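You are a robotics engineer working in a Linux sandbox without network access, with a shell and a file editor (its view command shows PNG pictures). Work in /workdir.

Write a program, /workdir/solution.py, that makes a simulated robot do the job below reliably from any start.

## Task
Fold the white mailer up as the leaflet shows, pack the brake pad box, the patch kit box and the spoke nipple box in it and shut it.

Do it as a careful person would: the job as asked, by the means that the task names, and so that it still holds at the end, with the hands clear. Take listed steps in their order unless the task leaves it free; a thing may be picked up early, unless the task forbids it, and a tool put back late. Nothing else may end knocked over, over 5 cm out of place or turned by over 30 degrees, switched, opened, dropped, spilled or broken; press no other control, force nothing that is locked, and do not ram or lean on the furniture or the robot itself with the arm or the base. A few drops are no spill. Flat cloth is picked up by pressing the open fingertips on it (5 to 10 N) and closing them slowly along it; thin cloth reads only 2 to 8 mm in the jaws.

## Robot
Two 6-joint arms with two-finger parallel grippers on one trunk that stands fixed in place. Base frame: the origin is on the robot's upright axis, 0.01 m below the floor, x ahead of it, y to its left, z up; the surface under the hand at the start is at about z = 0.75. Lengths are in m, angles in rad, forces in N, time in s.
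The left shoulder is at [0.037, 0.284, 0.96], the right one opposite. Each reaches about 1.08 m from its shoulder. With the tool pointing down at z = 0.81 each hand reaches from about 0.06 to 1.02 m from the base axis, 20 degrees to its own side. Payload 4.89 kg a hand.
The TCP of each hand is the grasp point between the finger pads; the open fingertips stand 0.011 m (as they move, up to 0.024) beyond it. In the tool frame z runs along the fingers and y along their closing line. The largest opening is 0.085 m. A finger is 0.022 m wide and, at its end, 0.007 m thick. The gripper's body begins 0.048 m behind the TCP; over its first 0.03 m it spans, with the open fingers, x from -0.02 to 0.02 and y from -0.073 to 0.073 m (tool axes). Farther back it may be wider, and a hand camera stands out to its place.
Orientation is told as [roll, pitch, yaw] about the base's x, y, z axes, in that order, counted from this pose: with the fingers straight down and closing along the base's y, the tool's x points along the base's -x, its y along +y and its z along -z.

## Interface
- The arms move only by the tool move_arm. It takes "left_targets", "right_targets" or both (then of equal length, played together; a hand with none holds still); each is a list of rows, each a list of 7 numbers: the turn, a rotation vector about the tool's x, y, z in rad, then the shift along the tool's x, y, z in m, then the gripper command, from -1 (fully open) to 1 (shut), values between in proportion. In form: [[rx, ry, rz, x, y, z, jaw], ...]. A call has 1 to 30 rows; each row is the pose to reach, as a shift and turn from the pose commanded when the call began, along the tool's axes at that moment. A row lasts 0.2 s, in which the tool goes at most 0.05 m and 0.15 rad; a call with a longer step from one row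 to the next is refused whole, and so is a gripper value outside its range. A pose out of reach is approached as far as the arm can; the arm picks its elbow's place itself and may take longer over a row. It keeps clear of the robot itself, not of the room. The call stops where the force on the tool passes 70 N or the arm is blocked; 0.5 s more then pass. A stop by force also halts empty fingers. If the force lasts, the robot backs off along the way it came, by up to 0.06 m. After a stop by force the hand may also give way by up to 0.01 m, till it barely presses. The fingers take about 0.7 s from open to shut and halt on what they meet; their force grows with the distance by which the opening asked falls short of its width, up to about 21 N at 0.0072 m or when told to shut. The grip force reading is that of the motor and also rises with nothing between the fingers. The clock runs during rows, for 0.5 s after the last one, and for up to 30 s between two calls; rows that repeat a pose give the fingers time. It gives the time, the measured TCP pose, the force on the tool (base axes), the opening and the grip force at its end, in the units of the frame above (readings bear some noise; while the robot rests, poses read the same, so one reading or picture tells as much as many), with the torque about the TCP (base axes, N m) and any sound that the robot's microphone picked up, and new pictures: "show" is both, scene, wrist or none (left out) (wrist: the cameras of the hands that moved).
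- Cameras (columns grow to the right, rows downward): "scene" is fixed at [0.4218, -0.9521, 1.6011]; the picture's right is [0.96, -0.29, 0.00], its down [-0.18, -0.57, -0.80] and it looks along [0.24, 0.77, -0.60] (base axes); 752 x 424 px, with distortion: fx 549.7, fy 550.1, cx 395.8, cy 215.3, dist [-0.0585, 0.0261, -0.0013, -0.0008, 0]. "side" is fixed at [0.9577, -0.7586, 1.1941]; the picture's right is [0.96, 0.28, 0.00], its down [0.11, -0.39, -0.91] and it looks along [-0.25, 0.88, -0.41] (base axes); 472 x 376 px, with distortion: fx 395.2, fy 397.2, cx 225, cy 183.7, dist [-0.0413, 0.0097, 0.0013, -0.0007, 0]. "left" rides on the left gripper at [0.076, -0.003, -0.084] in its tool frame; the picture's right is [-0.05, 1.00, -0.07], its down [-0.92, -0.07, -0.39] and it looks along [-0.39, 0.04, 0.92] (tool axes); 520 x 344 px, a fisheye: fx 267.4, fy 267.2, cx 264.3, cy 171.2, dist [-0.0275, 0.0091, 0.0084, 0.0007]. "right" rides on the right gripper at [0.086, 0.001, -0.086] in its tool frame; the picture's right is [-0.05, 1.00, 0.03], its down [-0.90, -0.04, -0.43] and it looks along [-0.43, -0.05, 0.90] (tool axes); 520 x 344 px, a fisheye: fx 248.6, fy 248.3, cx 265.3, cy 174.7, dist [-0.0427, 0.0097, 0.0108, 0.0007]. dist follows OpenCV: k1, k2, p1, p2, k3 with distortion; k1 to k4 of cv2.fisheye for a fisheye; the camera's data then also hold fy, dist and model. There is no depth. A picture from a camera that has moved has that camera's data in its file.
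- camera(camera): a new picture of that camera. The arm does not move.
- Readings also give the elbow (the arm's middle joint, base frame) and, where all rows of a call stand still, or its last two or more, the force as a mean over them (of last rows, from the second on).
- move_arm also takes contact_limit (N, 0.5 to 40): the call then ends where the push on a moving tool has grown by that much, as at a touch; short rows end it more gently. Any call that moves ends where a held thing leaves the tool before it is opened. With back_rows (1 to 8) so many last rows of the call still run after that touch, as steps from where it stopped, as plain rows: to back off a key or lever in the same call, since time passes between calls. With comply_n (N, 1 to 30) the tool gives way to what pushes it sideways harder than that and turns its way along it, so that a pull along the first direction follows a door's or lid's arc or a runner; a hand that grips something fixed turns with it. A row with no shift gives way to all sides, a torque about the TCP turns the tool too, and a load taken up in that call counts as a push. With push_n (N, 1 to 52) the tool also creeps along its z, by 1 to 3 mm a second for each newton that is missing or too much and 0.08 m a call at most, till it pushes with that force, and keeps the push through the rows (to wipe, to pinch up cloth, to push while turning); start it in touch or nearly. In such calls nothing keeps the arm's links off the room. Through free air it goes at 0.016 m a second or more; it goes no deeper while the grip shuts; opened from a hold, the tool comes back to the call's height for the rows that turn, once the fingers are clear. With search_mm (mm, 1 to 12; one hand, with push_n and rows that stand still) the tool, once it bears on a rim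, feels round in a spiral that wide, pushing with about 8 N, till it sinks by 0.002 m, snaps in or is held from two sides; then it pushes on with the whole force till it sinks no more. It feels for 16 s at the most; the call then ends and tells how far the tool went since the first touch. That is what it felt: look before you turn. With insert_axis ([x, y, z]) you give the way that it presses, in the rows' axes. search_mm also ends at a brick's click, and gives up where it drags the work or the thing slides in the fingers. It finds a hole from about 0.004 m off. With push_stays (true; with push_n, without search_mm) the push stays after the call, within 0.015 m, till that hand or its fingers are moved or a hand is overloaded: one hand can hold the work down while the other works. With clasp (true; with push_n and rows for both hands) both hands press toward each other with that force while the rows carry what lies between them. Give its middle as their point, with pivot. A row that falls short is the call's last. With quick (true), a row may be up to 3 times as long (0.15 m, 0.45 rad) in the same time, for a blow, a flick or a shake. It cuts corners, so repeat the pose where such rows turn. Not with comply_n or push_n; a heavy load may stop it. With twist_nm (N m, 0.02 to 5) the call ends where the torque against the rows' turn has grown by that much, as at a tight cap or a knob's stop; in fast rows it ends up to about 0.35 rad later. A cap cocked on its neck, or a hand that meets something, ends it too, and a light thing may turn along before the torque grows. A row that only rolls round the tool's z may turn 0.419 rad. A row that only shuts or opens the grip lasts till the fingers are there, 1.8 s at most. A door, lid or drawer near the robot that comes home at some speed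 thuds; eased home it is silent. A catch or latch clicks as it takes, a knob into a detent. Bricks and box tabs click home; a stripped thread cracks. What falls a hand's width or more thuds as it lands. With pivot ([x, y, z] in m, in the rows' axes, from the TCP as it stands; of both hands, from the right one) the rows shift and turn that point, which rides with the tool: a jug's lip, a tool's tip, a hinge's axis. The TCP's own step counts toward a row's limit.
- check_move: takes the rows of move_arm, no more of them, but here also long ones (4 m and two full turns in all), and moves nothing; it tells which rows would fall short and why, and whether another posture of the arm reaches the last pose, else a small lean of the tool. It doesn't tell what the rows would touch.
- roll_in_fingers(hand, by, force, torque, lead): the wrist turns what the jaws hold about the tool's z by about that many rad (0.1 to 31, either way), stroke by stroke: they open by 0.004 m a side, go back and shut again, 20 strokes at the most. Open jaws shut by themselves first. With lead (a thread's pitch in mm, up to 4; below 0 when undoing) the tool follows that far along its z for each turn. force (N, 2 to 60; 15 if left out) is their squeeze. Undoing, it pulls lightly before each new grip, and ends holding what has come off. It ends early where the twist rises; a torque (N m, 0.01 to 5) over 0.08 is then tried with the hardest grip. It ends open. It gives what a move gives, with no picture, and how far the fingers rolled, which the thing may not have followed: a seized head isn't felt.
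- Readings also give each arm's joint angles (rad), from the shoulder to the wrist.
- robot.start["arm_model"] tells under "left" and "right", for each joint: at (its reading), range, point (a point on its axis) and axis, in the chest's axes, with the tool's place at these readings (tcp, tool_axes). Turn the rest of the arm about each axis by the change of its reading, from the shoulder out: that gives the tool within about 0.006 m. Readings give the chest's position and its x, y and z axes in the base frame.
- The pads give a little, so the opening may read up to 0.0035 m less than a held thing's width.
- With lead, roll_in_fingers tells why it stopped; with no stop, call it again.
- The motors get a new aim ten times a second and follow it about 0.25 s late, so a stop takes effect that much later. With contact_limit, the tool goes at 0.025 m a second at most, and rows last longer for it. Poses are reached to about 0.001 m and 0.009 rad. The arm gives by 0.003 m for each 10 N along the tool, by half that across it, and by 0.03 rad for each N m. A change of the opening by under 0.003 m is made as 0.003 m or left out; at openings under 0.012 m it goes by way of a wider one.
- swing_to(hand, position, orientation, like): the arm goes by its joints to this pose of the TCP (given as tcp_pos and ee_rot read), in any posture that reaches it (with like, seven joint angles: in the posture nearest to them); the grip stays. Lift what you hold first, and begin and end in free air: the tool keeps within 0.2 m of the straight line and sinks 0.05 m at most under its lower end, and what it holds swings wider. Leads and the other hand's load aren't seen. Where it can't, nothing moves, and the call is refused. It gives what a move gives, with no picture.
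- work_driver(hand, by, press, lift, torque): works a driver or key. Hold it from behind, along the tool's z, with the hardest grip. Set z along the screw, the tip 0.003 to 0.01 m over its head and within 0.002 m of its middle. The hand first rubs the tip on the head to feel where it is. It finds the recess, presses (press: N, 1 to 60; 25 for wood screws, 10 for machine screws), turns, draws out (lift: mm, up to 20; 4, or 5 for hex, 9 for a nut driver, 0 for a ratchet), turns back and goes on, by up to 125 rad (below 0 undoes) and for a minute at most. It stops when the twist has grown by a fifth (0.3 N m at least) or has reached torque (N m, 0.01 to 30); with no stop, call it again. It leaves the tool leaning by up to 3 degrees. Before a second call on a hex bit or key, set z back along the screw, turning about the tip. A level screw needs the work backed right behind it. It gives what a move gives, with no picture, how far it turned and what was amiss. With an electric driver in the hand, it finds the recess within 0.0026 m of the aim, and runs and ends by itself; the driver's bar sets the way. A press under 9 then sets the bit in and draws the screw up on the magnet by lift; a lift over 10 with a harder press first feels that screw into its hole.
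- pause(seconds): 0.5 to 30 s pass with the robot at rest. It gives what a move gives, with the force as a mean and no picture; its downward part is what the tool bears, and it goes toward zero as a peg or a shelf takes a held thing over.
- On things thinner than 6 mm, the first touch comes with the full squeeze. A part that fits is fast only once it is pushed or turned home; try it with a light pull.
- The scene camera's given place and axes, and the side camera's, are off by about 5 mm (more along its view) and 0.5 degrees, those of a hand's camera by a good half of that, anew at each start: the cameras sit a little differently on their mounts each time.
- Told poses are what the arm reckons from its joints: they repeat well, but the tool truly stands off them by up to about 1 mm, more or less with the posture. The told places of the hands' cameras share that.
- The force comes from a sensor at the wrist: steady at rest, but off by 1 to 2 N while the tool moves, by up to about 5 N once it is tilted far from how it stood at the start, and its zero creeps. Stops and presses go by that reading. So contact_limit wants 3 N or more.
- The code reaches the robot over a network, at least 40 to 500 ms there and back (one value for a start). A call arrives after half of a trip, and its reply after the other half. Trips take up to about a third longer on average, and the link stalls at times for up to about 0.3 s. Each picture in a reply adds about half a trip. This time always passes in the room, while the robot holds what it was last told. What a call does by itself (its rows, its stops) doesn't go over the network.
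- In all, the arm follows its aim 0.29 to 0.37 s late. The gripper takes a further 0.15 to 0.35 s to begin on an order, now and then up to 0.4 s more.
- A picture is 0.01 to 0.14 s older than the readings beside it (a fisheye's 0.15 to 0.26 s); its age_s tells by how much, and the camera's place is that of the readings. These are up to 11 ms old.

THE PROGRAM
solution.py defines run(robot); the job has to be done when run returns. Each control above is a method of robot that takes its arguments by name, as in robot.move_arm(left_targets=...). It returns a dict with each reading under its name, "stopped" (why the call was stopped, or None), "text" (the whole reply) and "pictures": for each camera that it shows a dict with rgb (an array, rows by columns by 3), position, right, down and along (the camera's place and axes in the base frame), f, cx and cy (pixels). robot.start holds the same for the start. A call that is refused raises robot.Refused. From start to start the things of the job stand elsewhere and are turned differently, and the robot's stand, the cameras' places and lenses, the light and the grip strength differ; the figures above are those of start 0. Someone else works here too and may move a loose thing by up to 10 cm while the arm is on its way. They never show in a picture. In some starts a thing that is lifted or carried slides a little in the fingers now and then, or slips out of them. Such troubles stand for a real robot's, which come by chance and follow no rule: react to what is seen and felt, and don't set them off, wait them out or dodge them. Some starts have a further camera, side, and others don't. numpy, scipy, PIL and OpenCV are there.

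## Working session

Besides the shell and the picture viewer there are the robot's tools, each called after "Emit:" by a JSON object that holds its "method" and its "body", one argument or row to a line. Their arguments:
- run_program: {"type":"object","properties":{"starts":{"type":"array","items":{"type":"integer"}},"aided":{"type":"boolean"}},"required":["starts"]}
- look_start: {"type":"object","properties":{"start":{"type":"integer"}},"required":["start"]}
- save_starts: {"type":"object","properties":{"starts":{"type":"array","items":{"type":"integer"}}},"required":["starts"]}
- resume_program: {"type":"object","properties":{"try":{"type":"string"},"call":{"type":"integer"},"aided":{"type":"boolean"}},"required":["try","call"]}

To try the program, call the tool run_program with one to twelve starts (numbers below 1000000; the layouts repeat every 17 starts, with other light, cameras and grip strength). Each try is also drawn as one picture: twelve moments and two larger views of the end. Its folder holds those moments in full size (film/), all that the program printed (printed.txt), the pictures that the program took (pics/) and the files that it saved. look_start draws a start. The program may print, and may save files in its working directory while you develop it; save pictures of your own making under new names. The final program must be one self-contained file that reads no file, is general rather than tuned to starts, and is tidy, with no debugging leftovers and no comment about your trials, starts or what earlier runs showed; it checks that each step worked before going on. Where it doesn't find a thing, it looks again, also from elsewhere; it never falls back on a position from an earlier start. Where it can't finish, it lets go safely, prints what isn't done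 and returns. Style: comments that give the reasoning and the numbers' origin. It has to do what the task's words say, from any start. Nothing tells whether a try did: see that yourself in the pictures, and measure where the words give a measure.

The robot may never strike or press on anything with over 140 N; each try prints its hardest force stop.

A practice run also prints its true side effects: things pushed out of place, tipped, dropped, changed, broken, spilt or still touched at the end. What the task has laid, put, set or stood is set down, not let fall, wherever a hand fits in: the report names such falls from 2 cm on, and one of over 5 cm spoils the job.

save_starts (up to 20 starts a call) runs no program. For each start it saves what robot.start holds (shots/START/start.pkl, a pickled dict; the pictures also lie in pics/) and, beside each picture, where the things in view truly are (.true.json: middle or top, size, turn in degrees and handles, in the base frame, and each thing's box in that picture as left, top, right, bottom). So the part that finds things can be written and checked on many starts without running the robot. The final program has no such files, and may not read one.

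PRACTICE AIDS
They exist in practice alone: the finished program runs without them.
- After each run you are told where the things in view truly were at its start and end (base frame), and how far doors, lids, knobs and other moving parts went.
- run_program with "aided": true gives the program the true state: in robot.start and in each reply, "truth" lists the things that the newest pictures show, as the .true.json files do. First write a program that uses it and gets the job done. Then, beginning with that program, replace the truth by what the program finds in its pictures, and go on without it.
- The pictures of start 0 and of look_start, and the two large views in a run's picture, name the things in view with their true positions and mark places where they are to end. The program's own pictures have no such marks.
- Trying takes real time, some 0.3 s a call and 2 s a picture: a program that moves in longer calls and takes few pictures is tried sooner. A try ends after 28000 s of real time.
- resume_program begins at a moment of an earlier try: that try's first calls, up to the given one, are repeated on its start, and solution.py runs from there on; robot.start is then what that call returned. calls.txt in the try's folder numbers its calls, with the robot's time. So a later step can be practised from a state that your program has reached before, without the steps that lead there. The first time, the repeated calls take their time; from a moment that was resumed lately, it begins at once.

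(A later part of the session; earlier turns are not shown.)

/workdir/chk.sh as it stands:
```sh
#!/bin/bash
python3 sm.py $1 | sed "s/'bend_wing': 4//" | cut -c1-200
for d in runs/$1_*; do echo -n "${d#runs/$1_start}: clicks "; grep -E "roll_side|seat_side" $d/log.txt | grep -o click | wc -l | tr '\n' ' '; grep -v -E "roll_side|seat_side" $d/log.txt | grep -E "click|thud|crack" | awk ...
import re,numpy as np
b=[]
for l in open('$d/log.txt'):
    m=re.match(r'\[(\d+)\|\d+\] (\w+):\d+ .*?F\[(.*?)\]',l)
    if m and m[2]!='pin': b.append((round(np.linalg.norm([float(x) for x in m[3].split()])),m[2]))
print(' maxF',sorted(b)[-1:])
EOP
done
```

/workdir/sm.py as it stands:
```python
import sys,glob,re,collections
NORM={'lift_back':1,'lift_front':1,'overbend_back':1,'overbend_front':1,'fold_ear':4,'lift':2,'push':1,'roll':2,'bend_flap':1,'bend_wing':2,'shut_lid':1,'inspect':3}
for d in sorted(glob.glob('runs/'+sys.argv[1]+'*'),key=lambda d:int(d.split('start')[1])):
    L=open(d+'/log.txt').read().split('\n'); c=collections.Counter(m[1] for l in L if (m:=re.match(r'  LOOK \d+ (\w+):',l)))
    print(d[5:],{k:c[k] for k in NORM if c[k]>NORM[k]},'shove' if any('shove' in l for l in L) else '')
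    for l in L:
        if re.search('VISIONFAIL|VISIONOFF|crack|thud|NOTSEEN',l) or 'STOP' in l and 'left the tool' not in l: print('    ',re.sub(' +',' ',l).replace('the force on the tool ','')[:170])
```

Emit:
{"method": "run_program", "body": {
  "starts": [569779,957076,971522,529409,115813,159729,438604,55331],
  "aided": true
}}

```text
start 569779: the program ran to its end; ended at 1069 s after 557 calls; force stops 0; side effects: none; picture: runs/083_start569779/film.png
truly, at the start (base frame, m): white mailer middle [0.395, -0.101, 0.744], turned -58.0 degrees; brake pad box middle [0.42, 0.211, 0.75], turned -86.0 degrees; white mailer inside top [0.398, -0.099, 0.745], turned -58.0 degrees; patch kit box middle [0.381, -0.386, 0.751], turned -85.0 degrees; spoke nipple box middle [0.473, -0.386, 0.75], turned -131.0 degrees; white mailer left lid wing middle [0.488, 0.082, 0.744], turned to 0.0 degrees (shut 90.0, open 0.0); white mailer tuck flap middle [0.615, 0.037, 0.744], turned to -0.0 degrees (shut 90.0, open 0.0); white mailer lid middle [0.544, -0.008, 0.744], turned to -0.0 degrees (shut 90.0, open 0.0); white mailer left back ear middle [0.408, 0.043, 0.744], turned to 0.0 degrees (shut 90.0, open 0.0); white mailer back wall middle [0.47, -0.054, 0.744], turned to -0.0 degrees (shut 90.0, open 0.0); white mailer right inner wall middle [0.499, -0.268, 0.744], turned to 0.0 degrees (shut 90.0, open 0.0); white mailer right lid wing middle [0.601, -0.098, 0.744], turned to 0.0 degrees (shut 90.0, open 0.0); white mailer right front ear middle [0.381, -0.245, 0.744], turned to -0.0 degrees (shut 90.0, open 0.0); white mailer right wall top middle [0.48, -0.238, 0.744], turned to 0.0 degrees (shut 90.0, open 0.0); white mailer right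 outer wall middle [0.461, -0.208, 0.744], turned to -0.0 degrees (shut 90.0, open 0.0); orange t-shirt middle [0.565, -0.674, 0.772], its own corners (two of the hem, then the upper outer ends) [[0.49, -0.644, 0.744], [0.55, -0.701, 0.747], [0.543, -0.757, 0.743], [0.521, -0.579, 0.743]], the middle of its top edge [0.659, -0.71, 0.751], 18% lying open
truly, at the end (base frame, m): white mailer middle [0.524, -0.082, 0.744], turned -91.0 degrees; brake pad box middle [0.527, -0.031, 0.753], turned 0.0 degrees; white mailer inside top [0.528, -0.082, 0.745], turned -91.0 degrees; patch kit box middle [0.527, -0.138, 0.754], turned 179.0 degrees; spoke nipple box middle [0.527, -0.083, 0.753], turned 179.0 degrees; white mailer right wall top middle [0.523, -0.172, 0.809], turned to 93.1 degrees (shut 90.0, open 0.0); white mailer left wall top middle [0.525, 0.009, 0.809], turned to 90.4 degrees (shut 90.0, open 0.0); white mailer right front ear middle [0.491, -0.171, 0.775], turned to 89.5 degrees (shut 90.0, open 0.0); white mailer right outer wall middle [0.523, -0.175, 0.777], turned to 89.6 degrees (shut 90.0, open 0.0); white mailer left front ear middle [0.493, 0.009, 0.775], turned to 89.5 degrees (shut 90.0, open 0.0); white mailer left outer wall middle [0.525, 0.012, 0.777], turned to 89.6 degrees (shut 90.0, open 0.0); white mailer right lid wing middle [0.524, -0.164, 0.783], turned to 89.1 degrees (shut 90.0, open 0.0); white mailer left lid wing middle [0.526, 0.001, 0.783], turned to 89.1 degrees (shut 90.0, open 0.0); white mailer right inner wall middle [0.523, -0.168, 0.777], turned to 86.3 degrees (shut 90.0, open 0.0); white mailer left inner wall middle [0.525, 0.005, 0.777], turned to 89.0 degrees (shut 90.0, open 0.0); white mailer right back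 ear middle [0.554, -0.172, 0.775], turned to 89.5 degrees (shut 90.0, open 0.0)
truly, parts that move: white mailer left lid wing turns from 90 (shut) to 0 (open) degrees: 0 at the start, 0 to 164.2 on the way, 89.1 at the end; white mailer tuck flap turns from 90 (shut) to 0 (open) degrees: -0 at the start, -0 to 116.9 on the way, 88.4 at the end; white mailer lid turns from 90 (shut) to 0 (open) degrees: -0 at the start, -57.8 to 91.2 on the way, 91.2 at the end; white mailer left back ear turns from 90 (shut) to 0 (open) degrees: 0 at the start, -32.1 to 153.1 on the way, 89.5 at the end; white mailer back wall turns from 90 (shut) to 0 (open) degrees: -0 at the start, -0 to 91.2 on the way, 91.1 at the end; white mailer right inner wall turns from 90 (shut) to 0 (open) degrees: 0 at the start, 0 to 108.7 on the way, 86.3 at the end; white mailer right lid wing turns from 90 (shut) to 0 (open) degrees: 0 at the start, -0.6 to 165.5 on the way, 89.1 at the end; white mailer right front ear turns from 90 (shut) to 0 (open) degrees: -0 at the start, -25.4 to 159.7 on the way, 89.5 at the end
The mailer is folded, packed and shut.

start 957076: the program ran to its end; ended at 1094 s after 556 calls; force stops 0; side effects: none; picture: runs/083_start957076/film.png
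truly, at the start (base frame, m): white mailer middle [0.377, 0.022, 0.742], turned -54.0 degrees; brake pad box middle [0.361, 0.431, 0.749], turned -29.0 degrees; white mailer inside top [0.38, 0.024, 0.744], turned -54.0 degrees; patch kit box middle [0.435, -0.257, 0.749], turned -90.0 degrees; spoke nipple box middle [0.528, -0.222, 0.749], turned -95.0 degrees; orange t-shirt middle [0.664, -0.486, 0.771], its own corners (two of the hem, then the upper outer ends) [[0.586, -0.468, 0.742], [0.654, -0.515, 0.745], [0.655, -0.572, 0.742], [0.606, -0.399, 0.742]], the middle of its top edge [0.763, -0.507, 0.75], 18% lying open; white mailer tuck flap middle [0.588, 0.174, 0.742], turned to -0.0 degrees (shut 90.0, open 0.0); white mailer right inner wall middle [0.492, -0.138, 0.742], turned to 0.0 degrees (shut 90.0, open 0.0); white mailer left lid wing middle [0.458, 0.211, 0.742], turned to 0.0 degrees (shut 90.0, open 0.0); white mailer lid middle [0.52, 0.125, 0.742], turned to -0.0 degrees (shut 90.0, open 0.0); white mailer right wall top middle [0.472, -0.109, 0.742], turned to 0.0 degrees (shut 90.0, open 0.0); mailer leaflet middle [0.832, 0.045, 0.873], turned -102.0 degrees; white mailer right outer wall middle [0.451, -0.08, 0.742], turned to -0.0 degrees (shut 90.0, open 0.0); white mailer right lid wing middle [0.582, 0.04, 0.742], turned to 0.0 degrees (shut 90.0, open 0.0); white mailer left back ear middle [0.381, 0.167, 0.742], turned to 0.0 degrees (shut 90.0, open 0.0); white mailer back wall middle [0.449, 0.074, 0.742], turned to -0.0 degrees (shut 90.0, open 0.0)
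truly, at the end (base frame, m): white mailer middle [0.525, 0.061, 0.742], turned -90.0 degrees; brake pad box middle [0.527, 0.114, 0.752], turned 0.0 degrees; white mailer inside top [0.529, 0.061, 0.744], turned -90.0 degrees; patch kit box middle [0.527, 0.008, 0.752], turned 180.0 degrees; spoke nipple box middle [0.528, 0.061, 0.752], turned -180.0 degrees; white mailer left wall top middle [0.525, 0.151, 0.807], turned to 92.8 degrees (shut 90.0, open 0.0); white mailer right wall top middle [0.525, -0.029, 0.807], turned to 92.9 degrees (shut 90.0, open 0.0); white mailer left front ear middle [0.493, 0.151, 0.774], turned to 89.5 degrees (shut 90.0, open 0.0); white mailer right front ear middle [0.493, -0.029, 0.774], turned to 89.5 degrees (shut 90.0, open 0.0); white mailer left outer wall middle [0.525, 0.155, 0.775], turned to 89.6 degrees (shut 90.0, open 0.0); white mailer right outer wall middle [0.525, -0.032, 0.775], turned to 89.6 degrees (shut 90.0, open 0.0); white mailer left lid wing middle [0.526, 0.144, 0.781], turned to 89.1 degrees (shut 90.0, open 0.0); white mailer right lid wing middle [0.526, -0.021, 0.781], turned to 89.1 degrees (shut 90.0, open 0.0); white mailer left inner wall middle [0.525, 0.148, 0.775], turned to 86.6 degrees (shut 90.0, open 0.0); white mailer right inner wall middle [0.525, -0.025, 0.775], turned to 86.5 degrees (shut 90.0, open 0.0); white mailer left back ear middle [0.555, 0.151, 0.773], turned to 89.5 degrees (shut 90.0, open 0.0)
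truly, parts that move: white mailer tuck flap turns from 90 (shut) to 0 (open) degrees: -0 at the start, -0 to 118.8 on the way, 88.2 at the end; white mailer right inner wall turns from 90 (shut) to 0 (open) degrees: 0 at the start, 0 to 107.6 on the way, 86.5 at the end; white mailer left lid wing turns from 90 (shut) to 0 (open) degrees: 0 at the start, -0.3 to 163.4 on the way, 89.1 at the end; white mailer lid turns from 90 (shut) to 0 (open) degrees: -0 at the start, -59.4 to 91.4 on the way, 91.4 at the end; white mailer right wall top turns from 90 (shut) to 0 (open) degrees: 0 at the start, -0.7 to 99.2 on the way, 92.9 at the end; white mailer right outer wall turns from 90 (shut) to 0 (open) degrees: -0 at the start, -0.3 to 90.3 on the way, 89.6 at the end; white mailer right lid wing turns from 90 (shut) to 0 (open) degrees: 0 at the start, -0.5 to 164.3 on the way, 89.1 at the end; white mailer left back ear turns from 90 (shut) to 0 (open) degrees: 0 at the start, -38.4 to 154.9 on the way, 89.5 at the end
The mailer is folded, packed and shut.

start 971522: the program ran to its end; ended at 1086 s after 537 calls; force stops 0; side effects: none; picture: runs/083_start971522/film.png
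truly, at the start (base frame, m): white mailer middle [0.734, 0.07, 0.74], turned -107.0 degrees; brake pad box middle [0.689, 0.392, 0.747], turned -142.0 degrees; white mailer inside top [0.738, 0.069, 0.742], turned -107.0 degrees; patch kit box middle [0.754, -0.305, 0.747], turned -79.0 degrees; spoke nipple box middle [0.828, -0.284, 0.747], turned -69.0 degrees; white mailer right inner wall middle [0.677, -0.118, 0.74], turned to 0.0 degrees (shut 90.0, open 0.0); white mailer right wall top middle [0.687, -0.085, 0.74], turned to 0.0 degrees (shut 90.0, open 0.0); white mailer right front ear middle [0.617, -0.014, 0.74], turned to -0.0 degrees (shut 90.0, open 0.0); white mailer right outer wall middle [0.698, -0.05, 0.74], turned to -0.0 degrees (shut 90.0, open 0.0); white mailer left front ear middle [0.684, 0.206, 0.74], turned to -0.0 degrees (shut 90.0, open 0.0); white mailer right back ear middle [0.785, -0.065, 0.74], turned to 0.0 degrees (shut 90.0, open 0.0); white mailer left wall top middle [0.781, 0.225, 0.74], turned to 0.0 degrees (shut 90.0, open 0.0); white mailer left inner wall middle [0.791, 0.259, 0.74], turned to 0.0 degrees (shut 90.0, open 0.0); white mailer left outer wall middle [0.771, 0.191, 0.74], turned to -0.0 degrees (shut 90.0, open 0.0); white mailer front wall middle [0.649, 0.096, 0.74], turned to 0.0 degrees (shut 90.0, open 0.0); white mailer right lid wing middle [0.873, -0.082, 0.74], turned to 0.0 degrees (shut 90.0, open 0.0)
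truly, at the end (base frame, m): white mailer middle [0.74, -0.007, 0.74], turned -91.0 degrees; brake pad box middle [0.745, 0.046, 0.75], turned 178.0 degrees; white mailer inside top [0.744, -0.007, 0.742], turned -91.0 degrees; patch kit box middle [0.742, -0.058, 0.75], turned 178.0 degrees; spoke nipple box middle [0.743, -0.006, 0.75], turned 179.0 degrees; white mailer right wall top middle [0.738, -0.097, 0.805], turned to 88.9 degrees (shut 90.0, open 0.0); white mailer left wall top middle [0.742, 0.083, 0.806], turned to 85.5 degrees (shut 90.0, open 0.0); white mailer left front ear middle [0.71, 0.084, 0.772], turned to 89.5 degrees (shut 90.0, open 0.0); white mailer right front ear middle [0.706, -0.096, 0.772], turned to 89.5 degrees (shut 90.0, open 0.0); white mailer right outer wall middle [0.738, -0.1, 0.773], turned to 89.6 degrees (shut 90.0, open 0.0); white mailer left outer wall middle [0.742, 0.087, 0.773], turned to 89.6 degrees (shut 90.0, open 0.0); white mailer right lid wing middle [0.739, -0.089, 0.779], turned to 89.2 degrees (shut 90.0, open 0.0); white mailer left lid wing middle [0.743, 0.076, 0.779], turned to 89.1 degrees (shut 90.0, open 0.0); white mailer right inner wall middle [0.738, -0.093, 0.774], turned to 90.4 degrees (shut 90.0, open 0.0); white mailer left inner wall middle [0.742, 0.08, 0.774], turned to 93.9 degrees (shut 90.0, open 0.0); white mailer right back ear middle [0.769, -0.098, 0.771], turned to 89.5 degrees (shut 90.0, open 0.0)
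truly, parts that move: white mailer right inner wall turns from 90 (shut) to 0 (open) degrees: 0 at the start, 0 to 109.8 on the way, 90.4 at the end; white mailer right wall top turns from 90 (shut) to 0 (open) degrees: 0 at the start, 0 to 98.9 on the way, 88.9 at the end; white mailer right front ear turns from 90 (shut) to 0 (open) degrees: -0 at the start, -17.2 to 162.1 on the way, 89.5 at the end; white mailer right outer wall turns from 90 (shut) to 0 (open) degrees: -0 at the start, -0 to 90.4 on the way, 89.6 at the end; white mailer left front ear turns from 90 (shut) to 0 (open) degrees: -0 at the start, -17.2 to 161.7 on the way, 89.5 at the end; white mailer right back ear turns from 90 (shut) to 0 (open) degrees: 0 at the start, -27.4 to 157 on the way, 89.5 at the end; white mailer left wall top turns from 90 (shut) to 0 (open) degrees: 0 at the start, -0.7 to 93.3 on the way, 85.5 at the end; white mailer left inner wall turns from 90 (shut) to 0 (open) degrees: 0 at the start, 0 to 109.8 on the way, 93.9 at the end
The mailer is folded, packed and shut.

start 529409: the program ran to its end; ended at 1092 s after 566 calls; force stops 0; side effects: none; picture: runs/083_start529409/film.png
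truly, at the start (base frame, m): white mailer middle [0.605, -0.047, 0.75], turned -55.0 degrees; brake pad box middle [0.591, 0.289, 0.756], turned -69.0 degrees; white mailer inside top [0.608, -0.045, 0.752], turned -55.0 degrees; patch kit box middle [0.621, -0.3, 0.757], turned -94.0 degrees; spoke nipple box middle [0.767, -0.333, 0.757], turned -90.0 degrees; white mailer right inner wall middle [0.717, -0.209, 0.75], turned to 0.0 degrees (shut 90.0, open 0.0); white mailer right wall top middle [0.697, -0.18, 0.75], turned to 0.0 degrees (shut 90.0, open 0.0); white mailer right front ear middle [0.598, -0.192, 0.75], turned to -0.0 degrees (shut 90.0, open 0.0); white mailer right outer wall middle [0.676, -0.151, 0.75], turned to -0.0 degrees (shut 90.0, open 0.0); white mailer left lid wing middle [0.689, 0.141, 0.75], turned to 0.0 degrees (shut 90.0, open 0.0); white mailer left back ear middle [0.611, 0.097, 0.75], turned to 0.0 degrees (shut 90.0, open 0.0); white mailer right back ear middle [0.742, -0.092, 0.75], turned to 0.0 degrees (shut 90.0, open 0.0); white mailer left wall top middle [0.512, 0.086, 0.75], turned to 0.0 degrees (shut 90.0, open 0.0); white mailer left inner wall middle [0.492, 0.115, 0.75], turned to 0.0 degrees (shut 90.0, open 0.0); white mailer left outer wall middle [0.533, 0.056, 0.75], turned to -0.0 degrees (shut 90.0, open 0.0); white mailer lid middle [0.75, 0.053, 0.75], turned to -0.0 degrees (shut 90.0, open 0.0)
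truly, at the end (base frame, m): white mailer middle [0.612, -0.005, 0.75], turned -91.0 degrees; brake pad box middle [0.616, 0.051, 0.759], turned 0.0 degrees; white mailer inside top [0.616, -0.005, 0.752], turned -91.0 degrees; patch kit box middle [0.613, -0.062, 0.76], turned 179.0 degrees; spoke nipple box middle [0.615, -0.005, 0.76], turned 179.0 degrees; white mailer right wall top middle [0.611, -0.095, 0.815], turned to 92.8 degrees (shut 90.0, open 0.0); white mailer left wall top middle [0.613, 0.085, 0.815], turned to 91.0 degrees (shut 90.0, open 0.0); white mailer right front ear middle [0.579, -0.095, 0.782], turned to 89.5 degrees (shut 90.0, open 0.0); white mailer right outer wall middle [0.611, -0.098, 0.783], turned to 89.6 degrees (shut 90.0, open 0.0); white mailer left front ear middle [0.581, 0.086, 0.782], turned to 89.5 degrees (shut 90.0, open 0.0); white mailer right lid wing middle [0.612, -0.087, 0.789], turned to 89.1 degrees (shut 90.0, open 0.0); white mailer left outer wall middle [0.613, 0.089, 0.783], turned to 89.6 degrees (shut 90.0, open 0.0); white mailer left lid wing middle [0.614, 0.077, 0.789], turned to 89.1 degrees (shut 90.0, open 0.0); white mailer right inner wall middle [0.611, -0.091, 0.783], turned to 86.6 degrees (shut 90.0, open 0.0); white mailer left inner wall middle [0.613, 0.081, 0.783], turned to 88.4 degrees (shut 90.0, open 0.0); white mailer right back ear middle [0.642, -0.095, 0.781], turned to 89.5 degrees (shut 90.0, open 0.0)
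truly, parts that move: white mailer right inner wall turns from 90 (shut) to 0 (open) degrees: 0 at the start, 0 to 108.9 on the way, 86.6 at the end; white mailer right wall top turns from 90 (shut) to 0 (open) degrees: 0 at the start, -0.7 to 99.5 on the way, 92.8 at the end; white mailer right front ear turns from 90 (shut) to 0 (open) degrees: -0 at the start, -19.9 to 160.3 on the way, 89.5 at the end; white mailer right outer wall turns from 90 (shut) to 0 (open) degrees: -0 at the start, -0.7 to 90.4 on the way, 89.6 at the end; white mailer left lid wing turns from 90 (shut) to 0 (open) degrees: 0 at the start, -0.5 to 163 on the way, 89.1 at the end; white mailer left back ear turns from 90 (shut) to 0 (open) degrees: 0 at the start, -28.4 to 154.7 on the way, 89.5 at the end; white mailer right back ear turns from 90 (shut) to 0 (open) degrees: 0 at the start, -28.4 to 158.2 on the way, 89.5 at the end; white mailer left wall top turns from 90 (shut) to 0 (open) degrees: 0 at the start, 0 to 96.9 on the way, 91 at the end
The mailer is folded, packed and shut.

start 115813: the program ran to its end; ended at 1083 s after 578 calls; force stops 0; side effects: none; picture: runs/083_start115813/film.png
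truly, at the start (base frame, m): white mailer middle [0.372, -0.033, 0.742], turned -94.0 degrees; brake pad box middle [0.349, 0.379, 0.749], turned 102.0 degrees; white mailer inside top [0.376, -0.033, 0.744], turned -94.0 degrees; patch kit box middle [0.448, -0.253, 0.749], turned -88.0 degrees; spoke nipple box middle [0.556, -0.275, 0.749], turned -67.0 degrees; orange t-shirt middle [0.665, -0.503, 0.771], its own corners (two of the hem, then the upper outer ends) [[0.586, -0.488, 0.743], [0.656, -0.532, 0.746], [0.659, -0.589, 0.742], [0.603, -0.418, 0.742]], the middle of its top edge [0.765, -0.52, 0.75], 18% lying open; white mailer left lid wing middle [0.556, 0.059, 0.742], turned to 0.0 degrees (shut 90.0, open 0.0); white mailer left back ear middle [0.468, 0.075, 0.742], turned to 0.0 degrees (shut 90.0, open 0.0); mailer leaflet middle [0.816, 0.109, 0.874], turned -100.0 degrees; white mailer lid middle [0.548, -0.047, 0.742], turned to -0.0 degrees (shut 90.0, open 0.0); white mailer left wall top middle [0.385, 0.129, 0.742], turned to 0.0 degrees (shut 90.0, open 0.0); white mailer right lid wing middle [0.54, -0.152, 0.742], turned to 0.0 degrees (shut 90.0, open 0.0); white mailer left outer wall middle [0.382, 0.093, 0.742], turned to -0.0 degrees (shut 90.0, open 0.0); white mailer left inner wall middle [0.387, 0.164, 0.742], turned to 0.0 degrees (shut 90.0, open 0.0); white mailer back wall middle [0.461, -0.04, 0.742], turned to -0.0 degrees (shut 90.0, open 0.0); white mailer tuck flap middle [0.631, -0.053, 0.742], turned to -0.0 degrees (shut 90.0, open 0.0)
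truly, at the end (base frame, m): white mailer middle [0.522, 0.046, 0.742], turned -89.0 degrees; brake pad box middle [0.525, 0.097, 0.752], turned -179.0 degrees; white mailer inside top [0.526, 0.046, 0.744], turned -89.0 degrees; patch kit box middle [0.526, -0.006, 0.752], turned -179.0 degrees; spoke nipple box middle [0.524, 0.047, 0.752], turned -179.0 degrees; white mailer right wall top middle [0.524, -0.044, 0.807], turned to 94.2 degrees (shut 90.0, open 0.0); white mailer left wall top middle [0.52, 0.136, 0.807], turned to 93.4 degrees (shut 90.0, open 0.0); white mailer right front ear middle [0.492, -0.045, 0.774], turned to 89.5 degrees (shut 90.0, open 0.0); white mailer right outer wall middle [0.524, -0.048, 0.775], turned to 89.6 degrees (shut 90.0, open 0.0); white mailer left front ear middle [0.488, 0.135, 0.774], turned to 89.5 degrees (shut 90.0, open 0.0); white mailer left outer wall middle [0.52, 0.139, 0.775], turned to 89.6 degrees (shut 90.0, open 0.0); white mailer right lid wing middle [0.525, -0.036, 0.781], turned to 89.1 degrees (shut 90.0, open 0.0); white mailer left lid wing middle [0.521, 0.128, 0.781], turned to 89.1 degrees (shut 90.0, open 0.0); white mailer right inner wall middle [0.524, -0.04, 0.775], turned to 85.2 degrees (shut 90.0, open 0.0); white mailer left inner wall middle [0.52, 0.132, 0.775], turned to 85.9 degrees (shut 90.0, open 0.0); white mailer left back ear middle [0.551, 0.137, 0.773], turned to 89.5 degrees (shut 90.0, open 0.0)
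truly, parts that move: white mailer left lid wing turns from 90 (shut) to 0 (open) degrees: 0 at the start, 0 to 163.1 on the way, 89.1 at the end; white mailer left back ear turns from 90 (shut) to 0 (open) degrees: 0 at the start, -34.3 to 155.8 on the way, 89.5 at the end; white mailer lid turns from 90 (shut) to 0 (open) degrees: -0 at the start, -59.4 to 91.2 on the way, 91.2 at the end; white mailer left wall top turns from 90 (shut) to 0 (open) degrees: 0 at the start, -0.7 to 99 on the way, 93.4 at the end; white mailer right lid wing turns from 90 (shut) to 0 (open) degrees: 0 at the start, -0.4 to 164.3 on the way, 89.1 at the end; white mailer left outer wall turns from 90 (shut) to 0 (open) degrees: -0 at the start, -0.3 to 90.4 on the way, 89.6 at the end; white mailer left inner wall turns from 90 (shut) to 0 (open) degrees: 0 at the start, 0 to 109.5 on the way, 85.9 at the end; white mailer back wall turns from 90 (shut) to 0 (open) degrees: -0 at the start, -0 to 92.4 on the way, 91.1 at the end
The mailer is folded, packed and shut.

start 159729: the program ran to its end; ended at 1277 s after 628 calls; force stops 0; side effects: none; picture: runs/083_start159729/film.png
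truly, at the start (base frame, m): white mailer middle [0.733, -0.02, 0.749], turned -94.0 degrees; brake pad box middle [0.799, 0.28, 0.757], turned 174.0 degrees; white mailer inside top [0.737, -0.02, 0.751], turned -94.0 degrees; patch kit box middle [0.801, -0.29, 0.756], turned -120.0 degrees; spoke nipple box middle [0.881, -0.245, 0.755], turned -109.0 degrees; white mailer right front ear middle [0.637, -0.128, 0.749], turned to -0.0 degrees (shut 90.0, open 0.0); white mailer right inner wall middle [0.719, -0.217, 0.749], turned to 0.0 degrees (shut 90.0, open 0.0); white mailer right wall top middle [0.721, -0.182, 0.749], turned to 0.0 degrees (shut 90.0, open 0.0); white mailer left inner wall middle [0.748, 0.176, 0.749], turned to 0.0 degrees (shut 90.0, open 0.0); white mailer right outer wall middle [0.724, -0.146, 0.749], turned to -0.0 degrees (shut 90.0, open 0.0); white mailer left wall top middle [0.745, 0.141, 0.749], turned to 0.0 degrees (shut 90.0, open 0.0); white mailer left front ear middle [0.654, 0.101, 0.749], turned to -0.0 degrees (shut 90.0, open 0.0); white mailer front wall middle [0.645, -0.014, 0.749], turned to 0.0 degrees (shut 90.0, open 0.0); white mailer left outer wall middle [0.742, 0.105, 0.749], turned to -0.0 degrees (shut 90.0, open 0.0); white mailer right back ear middle [0.812, -0.141, 0.749], turned to 0.0 degrees (shut 90.0, open 0.0); white mailer left back ear middle [0.829, 0.088, 0.749], turned to 0.0 degrees (shut 90.0, open 0.0)
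truly, at the end (base frame, m): white mailer middle [0.739, 0.0, 0.749], turned -94.0 degrees; brake pad box middle [0.744, 0.051, 0.76], turned 176.0 degrees; white mailer inside top [0.743, 0.0, 0.751], turned -94.0 degrees; patch kit box middle [0.739, -0.049, 0.759], turned 176.0 degrees; spoke nipple box middle [0.742, 0.0, 0.758], turned 176.0 degrees; white mailer right wall top middle [0.734, -0.09, 0.814], turned to 92.2 degrees (shut 90.0, open 0.0); white mailer left wall top middle [0.745, 0.09, 0.815], turned to 85.7 degrees (shut 90.0, open 0.0); white mailer left front ear middle [0.713, 0.092, 0.781], turned to 89.5 degrees (shut 90.0, open 0.0); white mailer right outer wall middle [0.733, -0.093, 0.782], turned to 89.6 degrees (shut 90.0, open 0.0); white mailer right front ear middle [0.702, -0.088, 0.781], turned to 89.5 degrees (shut 90.0, open 0.0); white mailer right lid wing middle [0.735, -0.082, 0.788], turned to 89.1 degrees (shut 90.0, open 0.0); white mailer left outer wall middle [0.745, 0.093, 0.782], turned to 89.6 degrees (shut 90.0, open 0.0); white mailer right inner wall middle [0.734, -0.086, 0.782], turned to 87.1 degrees (shut 90.0, open 0.0); white mailer left lid wing middle [0.746, 0.082, 0.788], turned to 89.2 degrees (shut 90.0, open 0.0); white mailer left inner wall middle [0.745, 0.086, 0.783], turned to 93.7 degrees (shut 90.0, open 0.0); white mailer right back ear middle [0.764, -0.092, 0.78], turned to 89.5 degrees (shut 90.0, open 0.0)
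truly, parts that move: white mailer right front ear turns from 90 (shut) to 0 (open) degrees: -0 at the start, -24.4 to 160.2 on the way, 89.5 at the end; white mailer right inner wall turns from 90 (shut) to 0 (open) degrees: 0 at the start, 0 to 109.2 on the way, 87.1 at the end; white mailer right wall top turns from 90 (shut) to 0 (open) degrees: 0 at the start, 0 to 99.3 on the way, 92.2 at the end; white mailer left inner wall turns from 90 (shut) to 0 (open) degrees: 0 at the start, 0 to 109.4 on the way, 93.7 at the end; white mailer right outer wall turns from 90 (shut) to 0 (open) degrees: -0 at the start, -0 to 90.4 on the way, 89.6 at the end; white mailer left wall top turns from 90 (shut) to 0 (open) degrees: 0 at the start, -0.7 to 95.9 on the way, 85.7 at the end; white mailer left front ear turns from 90 (shut) to 0 (open) degrees: -0 at the start, -24.4 to 159.7 on the way, 89.5 at the end; white mailer front wall turns from 90 (shut) to 0 (open) degrees: 0 at the start, 0 to 146.8 on the way, 89.2 at the end
The mailer is folded, packed and shut.

start 438604: the program ran to its end; ended at 1352 s after 560 calls; force stops 0; side effects: none; picture: runs/083_start438604/film.png
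truly, at the start (base frame, m): white mailer middle [0.434, -0.068, 0.742], turned -108.0 degrees; brake pad box middle [0.454, 0.364, 0.748], turned -168.0 degrees; white mailer inside top [0.438, -0.069, 0.743], turned -108.0 degrees; patch kit box middle [0.438, -0.323, 0.748], turned -99.0 degrees; spoke nipple box middle [0.579, -0.305, 0.749], turned -84.0 degrees; white mailer left back ear middle [0.553, 0.014, 0.742], turned to 0.0 degrees (shut 90.0, open 0.0); white mailer left wall top middle [0.485, 0.086, 0.742], turned to 0.0 degrees (shut 90.0, open 0.0); white mailer left inner wall middle [0.496, 0.119, 0.742], turned to 0.0 degrees (shut 90.0, open 0.0); white mailer left outer wall middle [0.474, 0.052, 0.742], turned to -0.0 degrees (shut 90.0, open 0.0); white mailer left lid wing middle [0.635, -0.023, 0.742], turned to 0.0 degrees (shut 90.0, open 0.0); white mailer left front ear middle [0.387, 0.069, 0.742], turned to -0.0 degrees (shut 90.0, open 0.0); white mailer back wall middle [0.518, -0.096, 0.742], turned to -0.0 degrees (shut 90.0, open 0.0); white mailer lid middle [0.601, -0.123, 0.742], turned to -0.0 degrees (shut 90.0, open 0.0); white mailer right lid wing middle [0.568, -0.224, 0.742], turned to 0.0 degrees (shut 90.0, open 0.0); white mailer front wall middle [0.35, -0.039, 0.742], turned to 0.0 degrees (shut 90.0, open 0.0); white mailer right back ear middle [0.481, -0.204, 0.742], turned to 0.0 degrees (shut 90.0, open 0.0)
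truly, at the end (base frame, m): white mailer middle [0.526, 0.008, 0.742], turned -91.0 degrees; brake pad box middle [0.53, 0.059, 0.751], turned 178.0 degrees; white mailer inside top [0.53, 0.008, 0.743], turned -91.0 degrees; patch kit box middle [0.53, -0.043, 0.751], turned 178.0 degrees; spoke nipple box middle [0.529, 0.007, 0.752], turned 178.0 degrees; white mailer right wall top middle [0.524, -0.082, 0.807], turned to 93.0 degrees (shut 90.0, open 0.0); white mailer left wall top middle [0.528, 0.098, 0.807], turned to 93.0 degrees (shut 90.0, open 0.0); white mailer right front ear middle [0.492, -0.081, 0.773], turned to 89.5 degrees (shut 90.0, open 0.0); white mailer right outer wall middle [0.524, -0.086, 0.775], turned to 89.6 degrees (shut 90.0, open 0.0); white mailer left front ear middle [0.496, 0.099, 0.773], turned to 89.5 degrees (shut 90.0, open 0.0); white mailer right lid wing middle [0.525, -0.074, 0.78], turned to 90.5 degrees (shut 90.0, open 0.0); white mailer left outer wall middle [0.528, 0.101, 0.775], turned to 89.6 degrees (shut 90.0, open 0.0); white mailer right inner wall middle [0.524, -0.078, 0.774], turned to 86.3 degrees (shut 90.0, open 0.0); white mailer left lid wing middle [0.529, 0.09, 0.781], turned to 89.1 degrees (shut 90.0, open 0.0); white mailer left inner wall middle [0.528, 0.094, 0.774], turned to 86.4 degrees (shut 90.0, open 0.0); white mailer right back ear middle [0.554, -0.083, 0.772], turned to 89.5 degrees (shut 90.0, open 0.0)
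truly, parts that move: white mailer left back ear turns from 90 (shut) to 0 (open) degrees: 0 at the start, -29.1 to 155.1 on the way, 89.5 at the end; white mailer left wall top turns from 90 (shut) to 0 (open) degrees: 0 at the start, -0.7 to 98.7 on the way, 93 at the end; white mailer left inner wall turns from 90 (shut) to 0 (open) degrees: 0 at the start, 0 to 109.7 on the way, 86.4 at the end; white mailer left outer wall turns from 90 (shut) to 0 (open) degrees: -0 at the start, -0.7 to 90.4 on the way, 89.6 at the end; white mailer left lid wing turns from 90 (shut) to 0 (open) degrees: 0 at the start, 0 to 162.3 on the way, 89.1 at the end; white mailer left front ear turns from 90 (shut) to 0 (open) degrees: -0 at the start, -26.6 to 160 on the way, 89.5 at the end; white mailer back wall turns from 90 (shut) to 0 (open) degrees: -0 at the start, -0 to 92.4 on the way, 91.1 at the end; white mailer lid turns from 90 (shut) to 0 (open) degrees: -0 at the start, -57 to 91.3 on the way, 91.3 at the end
The mailer is folded, packed and shut.

start 55331: the program ran to its end; ended at 1021 s after 533 calls; force stops 0; side effects: none; picture: runs/083_start55331/film.png
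truly, at the start (base frame, m): white mailer middle [0.432, 0.057, 0.732], turned -105.0 degrees; brake pad box middle [0.389, 0.396, 0.739], turned -99.0 degrees; white mailer inside top [0.436, 0.056, 0.733], turned -105.0 degrees; patch kit box middle [0.492, -0.264, 0.738], turned -90.0 degrees; spoke nipple box middle [0.619, -0.265, 0.739], turned -56.0 degrees; white mailer left inner wall middle [0.483, 0.248, 0.732], turned to 0.0 degrees (shut 90.0, open 0.0); white mailer left wall top middle [0.474, 0.214, 0.732], turned to 0.0 degrees (shut 90.0, open 0.0); white mailer left back ear middle [0.546, 0.146, 0.732], turned to 0.0 degrees (shut 90.0, open 0.0); white mailer left outer wall middle [0.465, 0.179, 0.732], turned to -0.0 degrees (shut 90.0, open 0.0); white mailer left lid wing middle [0.63, 0.115, 0.732], turned to 0.0 degrees (shut 90.0, open 0.0); white mailer right lid wing middle [0.576, -0.09, 0.732], turned to 0.0 degrees (shut 90.0, open 0.0); white mailer left front ear middle [0.377, 0.191, 0.732], turned to -0.0 degrees (shut 90.0, open 0.0); mailer leaflet middle [0.867, 0.135, 0.863], turned -101.0 degrees; white mailer right back ear middle [0.488, -0.076, 0.732], turned to 0.0 degrees (shut 90.0, open 0.0); white mailer back wall middle [0.519, 0.034, 0.732], turned to -0.0 degrees (shut 90.0, open 0.0); white mailer tuck flap middle [0.684, -0.009, 0.732], turned to -0.0 degrees (shut 90.0, open 0.0)
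truly, at the end (base frame, m): white mailer middle [0.514, 0.037, 0.732], turned -89.0 degrees; brake pad box middle [0.516, 0.089, 0.742], turned 1.0 degrees; white mailer inside top [0.518, 0.037, 0.733], turned -89.0 degrees; patch kit box middle [0.519, -0.02, 0.741], turned -179.0 degrees; spoke nipple box middle [0.517, 0.036, 0.742], turned 1.0 degrees; white mailer left wall top middle [0.512, 0.127, 0.797], turned to 92.8 degrees (shut 90.0, open 0.0); white mailer right wall top middle [0.515, -0.053, 0.797], turned to 92.1 degrees (shut 90.0, open 0.0); white mailer right front ear middle [0.484, -0.054, 0.763], turned to 89.5 degrees (shut 90.0, open 0.0); white mailer left front ear middle [0.481, 0.126, 0.763], turned to 89.5 degrees (shut 90.0, open 0.0); white mailer left outer wall middle [0.512, 0.13, 0.764], turned to 89.6 degrees (shut 90.0, open 0.0); white mailer right outer wall middle [0.515, -0.057, 0.764], turned to 89.6 degrees (shut 90.0, open 0.0); white mailer left lid wing middle [0.514, 0.119, 0.77], turned to 89.1 degrees (shut 90.0, open 0.0); white mailer right lid wing middle [0.516, -0.045, 0.77], turned to 89.6 degrees (shut 90.0, open 0.0); white mailer left inner wall middle [0.512, 0.123, 0.764], turned to 86.6 degrees (shut 90.0, open 0.0); white mailer right inner wall middle [0.515, -0.05, 0.764], turned to 87.2 degrees (shut 90.0, open 0.0); white mailer left back ear middle [0.543, 0.127, 0.762], turned to 89.5 degrees (shut 90.0, open 0.0)
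truly, parts that move: white mailer left inner wall turns from 90 (shut) to 0 (open) degrees: 0 at the start, 0 to 103 on the way, 86.6 at the end; white mailer left wall top turns from 90 (shut) to 0 (open) degrees: 0 at the start, 0 to 99 on the way, 92.8 at the end; white mailer left back ear turns from 90 (shut) to 0 (open) degrees: 0 at the start, -32.2 to 156 on the way, 89.5 at the end; white mailer left outer wall turns from 90 (shut) to 0 (open) degrees: -0 at the start, -0 to 90.4 on the way, 89.6 at the end; white mailer left lid wing turns from 90 (shut) to 0 (open) degrees: 0 at the start, -0.5 to 163.4 on the way, 89.1 at the end; white mailer right lid wing turns from 90 (shut) to 0 (open) degrees: 0 at the start, -0.5 to 163.5 on the way, 89.6 at the end; white mailer left front ear turns from 90 (shut) to 0 (open) degrees: -0 at the start, -26.8 to 160.9 on the way, 89.5 at the end; white mailer right back ear turns from 90 (shut) to 0 (open) degrees: 0 at the start, -32.2 to 157.4 on the way, 89.5 at the end
The mailer is folded, packed and shut.
```

```bash
cd /workdir; cp -r src old/src_ctx12a; ./chk.sh 083 | cut -c1-200; grep -h "LOOK.*\(bend_flap\|shut_lid\)" runs/083_*/log.txt | cut -c1-170; grep -E "SPOT|shove|STOP" runs/083_start159729/log.txt | cut -c1-170
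```

```text
083_start55331 {'lift_back': 2, 'lift_front': 2, 'overbend_back': 2, 'overbend_front': 2, 'fold_ear': 8, 'lift': 4, 'push': 2, 'roll': 4, 'bend_flap': 2, 'bend_wing': 8, 'shut_lid': 2} 
      SPOT 94 patch [ 140.4 -294.9 -74.7 73.8 39.1] ERR[ 0.1 0.2 0.1 -0.2 -5.9] VISIONOFF
083_start115813 {'lift_back': 2, 'lift_front': 2, 'overbend_back': 2, 'overbend_front': 2, 'fold_ear': 8, 'lift': 4, 'push': 2, 'roll': 4, 'bend_flap': 2, 'bend_wing': 8, 'shut_lid': 2} 
      SPOT 94 spoke [ 204.4 -226.4 -64.6 50.6 39.1] ERR[ 9.5 4.7 -1.3 -1.4 1.1] VISIONOFF
083_start159729 {'lift_back': 2, 'lift_front': 2, 'overbend_back': 2, 'overbend_front': 2, 'fold_ear': 8, 'lift': 4, 'push': 2, 'roll': 4, 'bend_flap': 2, 'bend_wing': 8, 'shut_lid': 2} 
083_start438604 {'lift_back': 2, 'lift_front': 2, 'overbend_back': 2, 'overbend_front': 2, 'fold_ear': 8, 'lift': 4, 'push': 2, 'roll': 4, 'bend_flap': 2, 'bend_wing': 8, 'shut_lid': 2} 
083_start529409 {'lift_back': 2, 'lift_front': 2, 'overbend_back': 2, 'overbend_front': 2, 'fold_ear': 8, 'lift': 4, 'push': 2, 'roll': 4, 'bend_flap': 2, 'bend_wing': 8, 'shut_lid': 2} 
      SPOT 92 spoke [ -22.1 -332. 55.1 51.9 40.6] ERR[ 9.7 -0. -0.6 -1.1 1.6] VISIONOFF
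083_start569779 {'lift_back': 2, 'lift_front': 2, 'overbend_back': 2, 'overbend_front': 2, 'fold_ear': 8, 'lift': 4, 'push': 2, 'roll': 4, 'bend_flap': 2, 'bend_wing': 8, 'shut_lid': 2} 
083_start957076 {'lift_back': 2, 'lift_front': 2, 'overbend_back': 2, 'overbend_front': 2, 'fold_ear': 8, 'lift': 4, 'push': 2, 'roll': 4, 'bend_flap': 2, 'bend_wing': 8, 'shut_lid': 2} 
083_start971522 {'lift_back': 2, 'lift_front': 2, 'overbend_back': 2, 'overbend_front': 2, 'fold_ear': 8, 'lift': 4, 'push': 2, 'roll': 4, 'bend_flap': 2, 'bend_wing': 8, 'shut_lid': 2} 
115813: clicks 4  maxF [(31, 'lift_front')]
159729: clicks 4  maxF [(30, 'lift_front')]
438604: clicks 4  maxF [(30, 'lift_front')]
529409: clicks 4  maxF [(34, 'lift_front')]
55331: clicks 4  maxF [(31, 'lift_front')]
569779: clicks 4  maxF [(30, 'lift_front')]
957076: clicks 4  maxF [(30, 'lift_front')]
971522: clicks 4  maxF [(30, 'lift_front')]
  LOOK 485 bend_flap:1433 2s q0.32 Lid=-5 T=65 d[0.1 0.3 0.3] ERR[-0.7 -0.   0.3] lT:89/94 lI:90/86
  LOOK 487 bend_flap:1433 1s q0.35 Lid=-4 T=63 d[ 0.7 -0.   0.3] ERR[-0.  -0.3  0.4] lT:88/94 lI:90/86
  LOOK 575 shut_lid:1540 1s q0.37 Lid=91 T=86 d[-0.4  0.5  0.7] ERR[-1.1  1.   0.3] lbE:87/90 lT:89/93 lI:89/86 rT:91/94
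  LOOK 577 shut_lid:1540 1s q0.41 Lid=90 T=86 d[-0.1  0.4  0.5] ERR[-0.7  0.8  0.1] lT:89/93 lI:89/86 rT:91/94
  LOOK 534 bend_flap:1433 2s q0.28 Lid=-4 T=63 d[0.6 0.4 0.1] ERR[-0.4  0.3  0. ] lI:90/94 rbE:86/90
  LOOK 536 bend_flap:1433 3s q0.32 Lid=-5 T=63 d[ 0.8 -0.   0.3] ERR[-0.   0.   0.2] lI:90/94 rbE:86/90
  LOOK 625 shut_lid:1540 1s q0.36 Lid=92 T=85 d[-0.1  0.5  0.3] ERR[-0.7  1.1  0.1] lI:91/94 rbE:86/90
  LOOK 627 shut_lid:1540 1s q0.38 Lid=91 T=86 d[0.1 0.2 0.2] ERR[-0.5  0.8  0.1] lI:91/94 rbE:86/90
  LOOK 467 bend_flap:1433 2s q0.28 Lid=-4 T=64 d[-0.2  0.4 -0. ] ERR[ 0.   0.7 -0.3] lfE:92/90 lT:88/93 lI:90/86 rT:91/93
  LOOK 469 bend_flap:1433 3s q0.31 Lid=-5 T=64 d[ 0.4 -0.   0.3] ERR[0.6 0.4 0. ] lfE:92/90 lT:88/93 lI:90/86 rT:91/93
  LOOK 557 shut_lid:1540 1s q0.34 Lid=92 T=101 d[ 0.3  0.8 -0.1] ERR[-0.3  1.5 -0.5] lfE:92/90 lT:88/93 lI:90/86 rT:90/93
  LOOK 559 shut_lid:1540 1s q0.37 Lid=91 T=101 d[0.3 0.6 0. ] ERR[-0.3  1.3 -0.4] lT:88/93 lI:90/86 rT:90/93
  LOOK 472 bend_flap:1433 1s q0.35 Lid=-4 T=63 d[0.5 0.4 0.1] ERR[-0.4  1.  -0.1] rT:87/93
  LOOK 474 bend_flap:1433 1s q0.37 Lid=-4 T=63 d[ 0.8 -0.2  0.2] ERR[0.1 0.6 0.1] rT:87/93
  LOOK 563 shut_lid:1540 1s q0.37 Lid=91 T=98 d[-0.6  1.5  0.4] ERR[-0.8  2.1 -0.2] rT:86/93
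  LOOK 565 shut_lid:1540 1s q0.40 Lid=92 T=85 d[-0.4  0.6  0.4] ERR[-0.7  1.2 -0.1] rT:86/93
  LOOK 440 bend_flap:1433 1s q0.33 Lid=-4 T=64 d[-0.4  0.6  0.5] ERR[-0.3 -0.4  0.2] lT:88/93 lI:83/86 rbE:86/90 rT:87/92
  LOOK 442 bend_flap:1433 1s q0.33 Lid=-3 T=63 d[ 0.4 -0.1  0.5] ERR[ 0.6 -1.1  0.2] lT:88/93 lI:83/86 rbE:86/90 rT:88/92
  LOOK 530 shut_lid:1540 1s q0.33 Lid=92 T=85 d[-1.1  2.   0.4] ERR[-1.1  1.4  0.1] lT:88/93 lI:80/87 rT:86/92 rI:82/87
  LOOK 532 shut_lid:1540 1s q0.38 Lid=92 T=84 d[-0.4  0.5  0.4] ERR[-0.4 -0.1  0.1] lT:87/93 lI:80/87 rbE:86/90 rT:86/92 rI:82/87
  LOOK 461 bend_flap:1433 2s q0.27 Lid=-4 T=63 d[1.2 0.8 0.1] ERR[-0.2  0.1 -0.2] rO:92/90 rT:91/93
  LOOK 463 bend_flap:1433 3s q0.29 Lid=-4 T=62 d[1.3 0.2 0.3] ERR[ 0.  -0.6 -0.1] 
  LOOK 554 shut_lid:1540 2s q0.31 Lid=92 T=80 d[-0.4 -1.   0.1] ERR[-0.6 -0.1  0.1] rT:90/93 rI:82/86
  LOOK 556 shut_lid:1540 1s q0.34 Lid=92 T=80 d[-0.2 -0.6  0.2] ERR[-0.4  0.3  0.2] rT:90/93 rI:82/86
  LOOK 463 bend_flap:1433 2s q0.28 Lid=-5 T=73 d[ 0.3  0.2 -0.1] ERR[ 0.5  0.6 -0.1] lT:87/93 lI:92/86 rI:91/86
  LOOK 465 bend_flap:1433 1s q0.35 Lid=-5 T=63 d[ 0.6 -0.1  0.1] ERR[0.9 0.3 0.1] lT:87/93 lI:92/86 rI:92/86
  LOOK 553 shut_lid:1540 1s q0.40 Lid=92 T=81 d[-0.8  2.1 -0. ] ERR[-0.9  2.  -0.1] lbE:87/90 lT:88/93 lI:93/87 rT:90/93 rI:91/86
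  LOOK 555 shut_lid:1540 1s q0.36 Lid=91 T=40 d[-0.3  1.2  0. ] ERR[-0.4  1.2 -0.1] lT:88/93 lI:93/87 rT:90/93 rI:91/86
  LOOK 444 bend_flap:1433 3s q0.26 Lid=-5 T=63 d[-0.   1.1  0.3] ERR[-0.8 -0.7  0.1] lI:91/94
  LOOK 446 bend_flap:1433 3s q0.31 Lid=-4 T=61 d[0.5 0.6 0.5] ERR[-0.1 -1.1  0.2] lI:91/94
  LOOK 534 shut_lid:1540 1s q0.33 Lid=92 T=98 d[-0.2  0.9  0.5] ERR[-1.1  0.9  0.2] 
  LOOK 536 shut_lid:1540 1s q0.37 Lid=91 T=98 d[-0.   0.2  0.5] ERR[-0.9  0.2  0.1] 
  SPOT 88 brake [ 43.5 303.   -1.9  85.1  42.8] ERR[-0.1 -0.3  0.5  0.1 -0.2]
  SPOT 88 patch NONE true [  81.3 -265.4   63.6]
  SPOT 88 spoke NONE true [ 158.3 -215.4   74.6]
  SPOT 92 patch [  81.6 -265.8   62.5   65.4   39. ] ERR[ 0.2 -0.4 -1.2 -0.6 -1. ]
  SPOT 92 spoke [ 157.3 -216.5   74.3   50.9   36.7] ERR[-1.1 -1.  -0.3 -0.1 -0.3]
  SPOT 273 brake [ 44.2 282.5  -1.9  85.1  42.2] ERR[ 0.3  0.1  0.2  0.1 -0.8]
  SPOT 276 brake [ 44.3 282.7  -2.   85.4  42.2] ERR[ 0.4  0.3  0.2  0.4 -0.8]
  SPOT 372 brake [ 1.7 48.9  0.2 85.4 42.2] ERR[ 0.6 -0.2  0.4  0.4 -0.8]
  SPOT 377 patch [  83.5 -286.4   63.3   65.3   39.1] ERR[ 0.2 -0.2 -0.4 -0.7 -0.9]
  SPOT 380 patch [  83.1 -286.    63.3   65.4   39. ] ERR[-0.1  0.3 -0.4 -0.6 -1. ]
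  SPOT 443 patch [  2.5 -46.6  -0.4  65.4  39. ] ERR[ 0.4  0.1 -0.1 -0.6 -1. ]
  SPOT 448 spoke [ 159.1 -236.4   75.1   50.    36.6] ERR[-0.6 -0.4  0.4 -1.  -0.4]
  SPOT 451 spoke [ 159.  -236.    75.1   50.2   36.5] ERR[-0.6 -0.   0.4 -0.8 -0.5]
  SPOT 514 spoke [ 2.6  0.5 -0.  50.2 36.5] ERR[-0.3  0.1  0.2 -0.8 -0.5]
```

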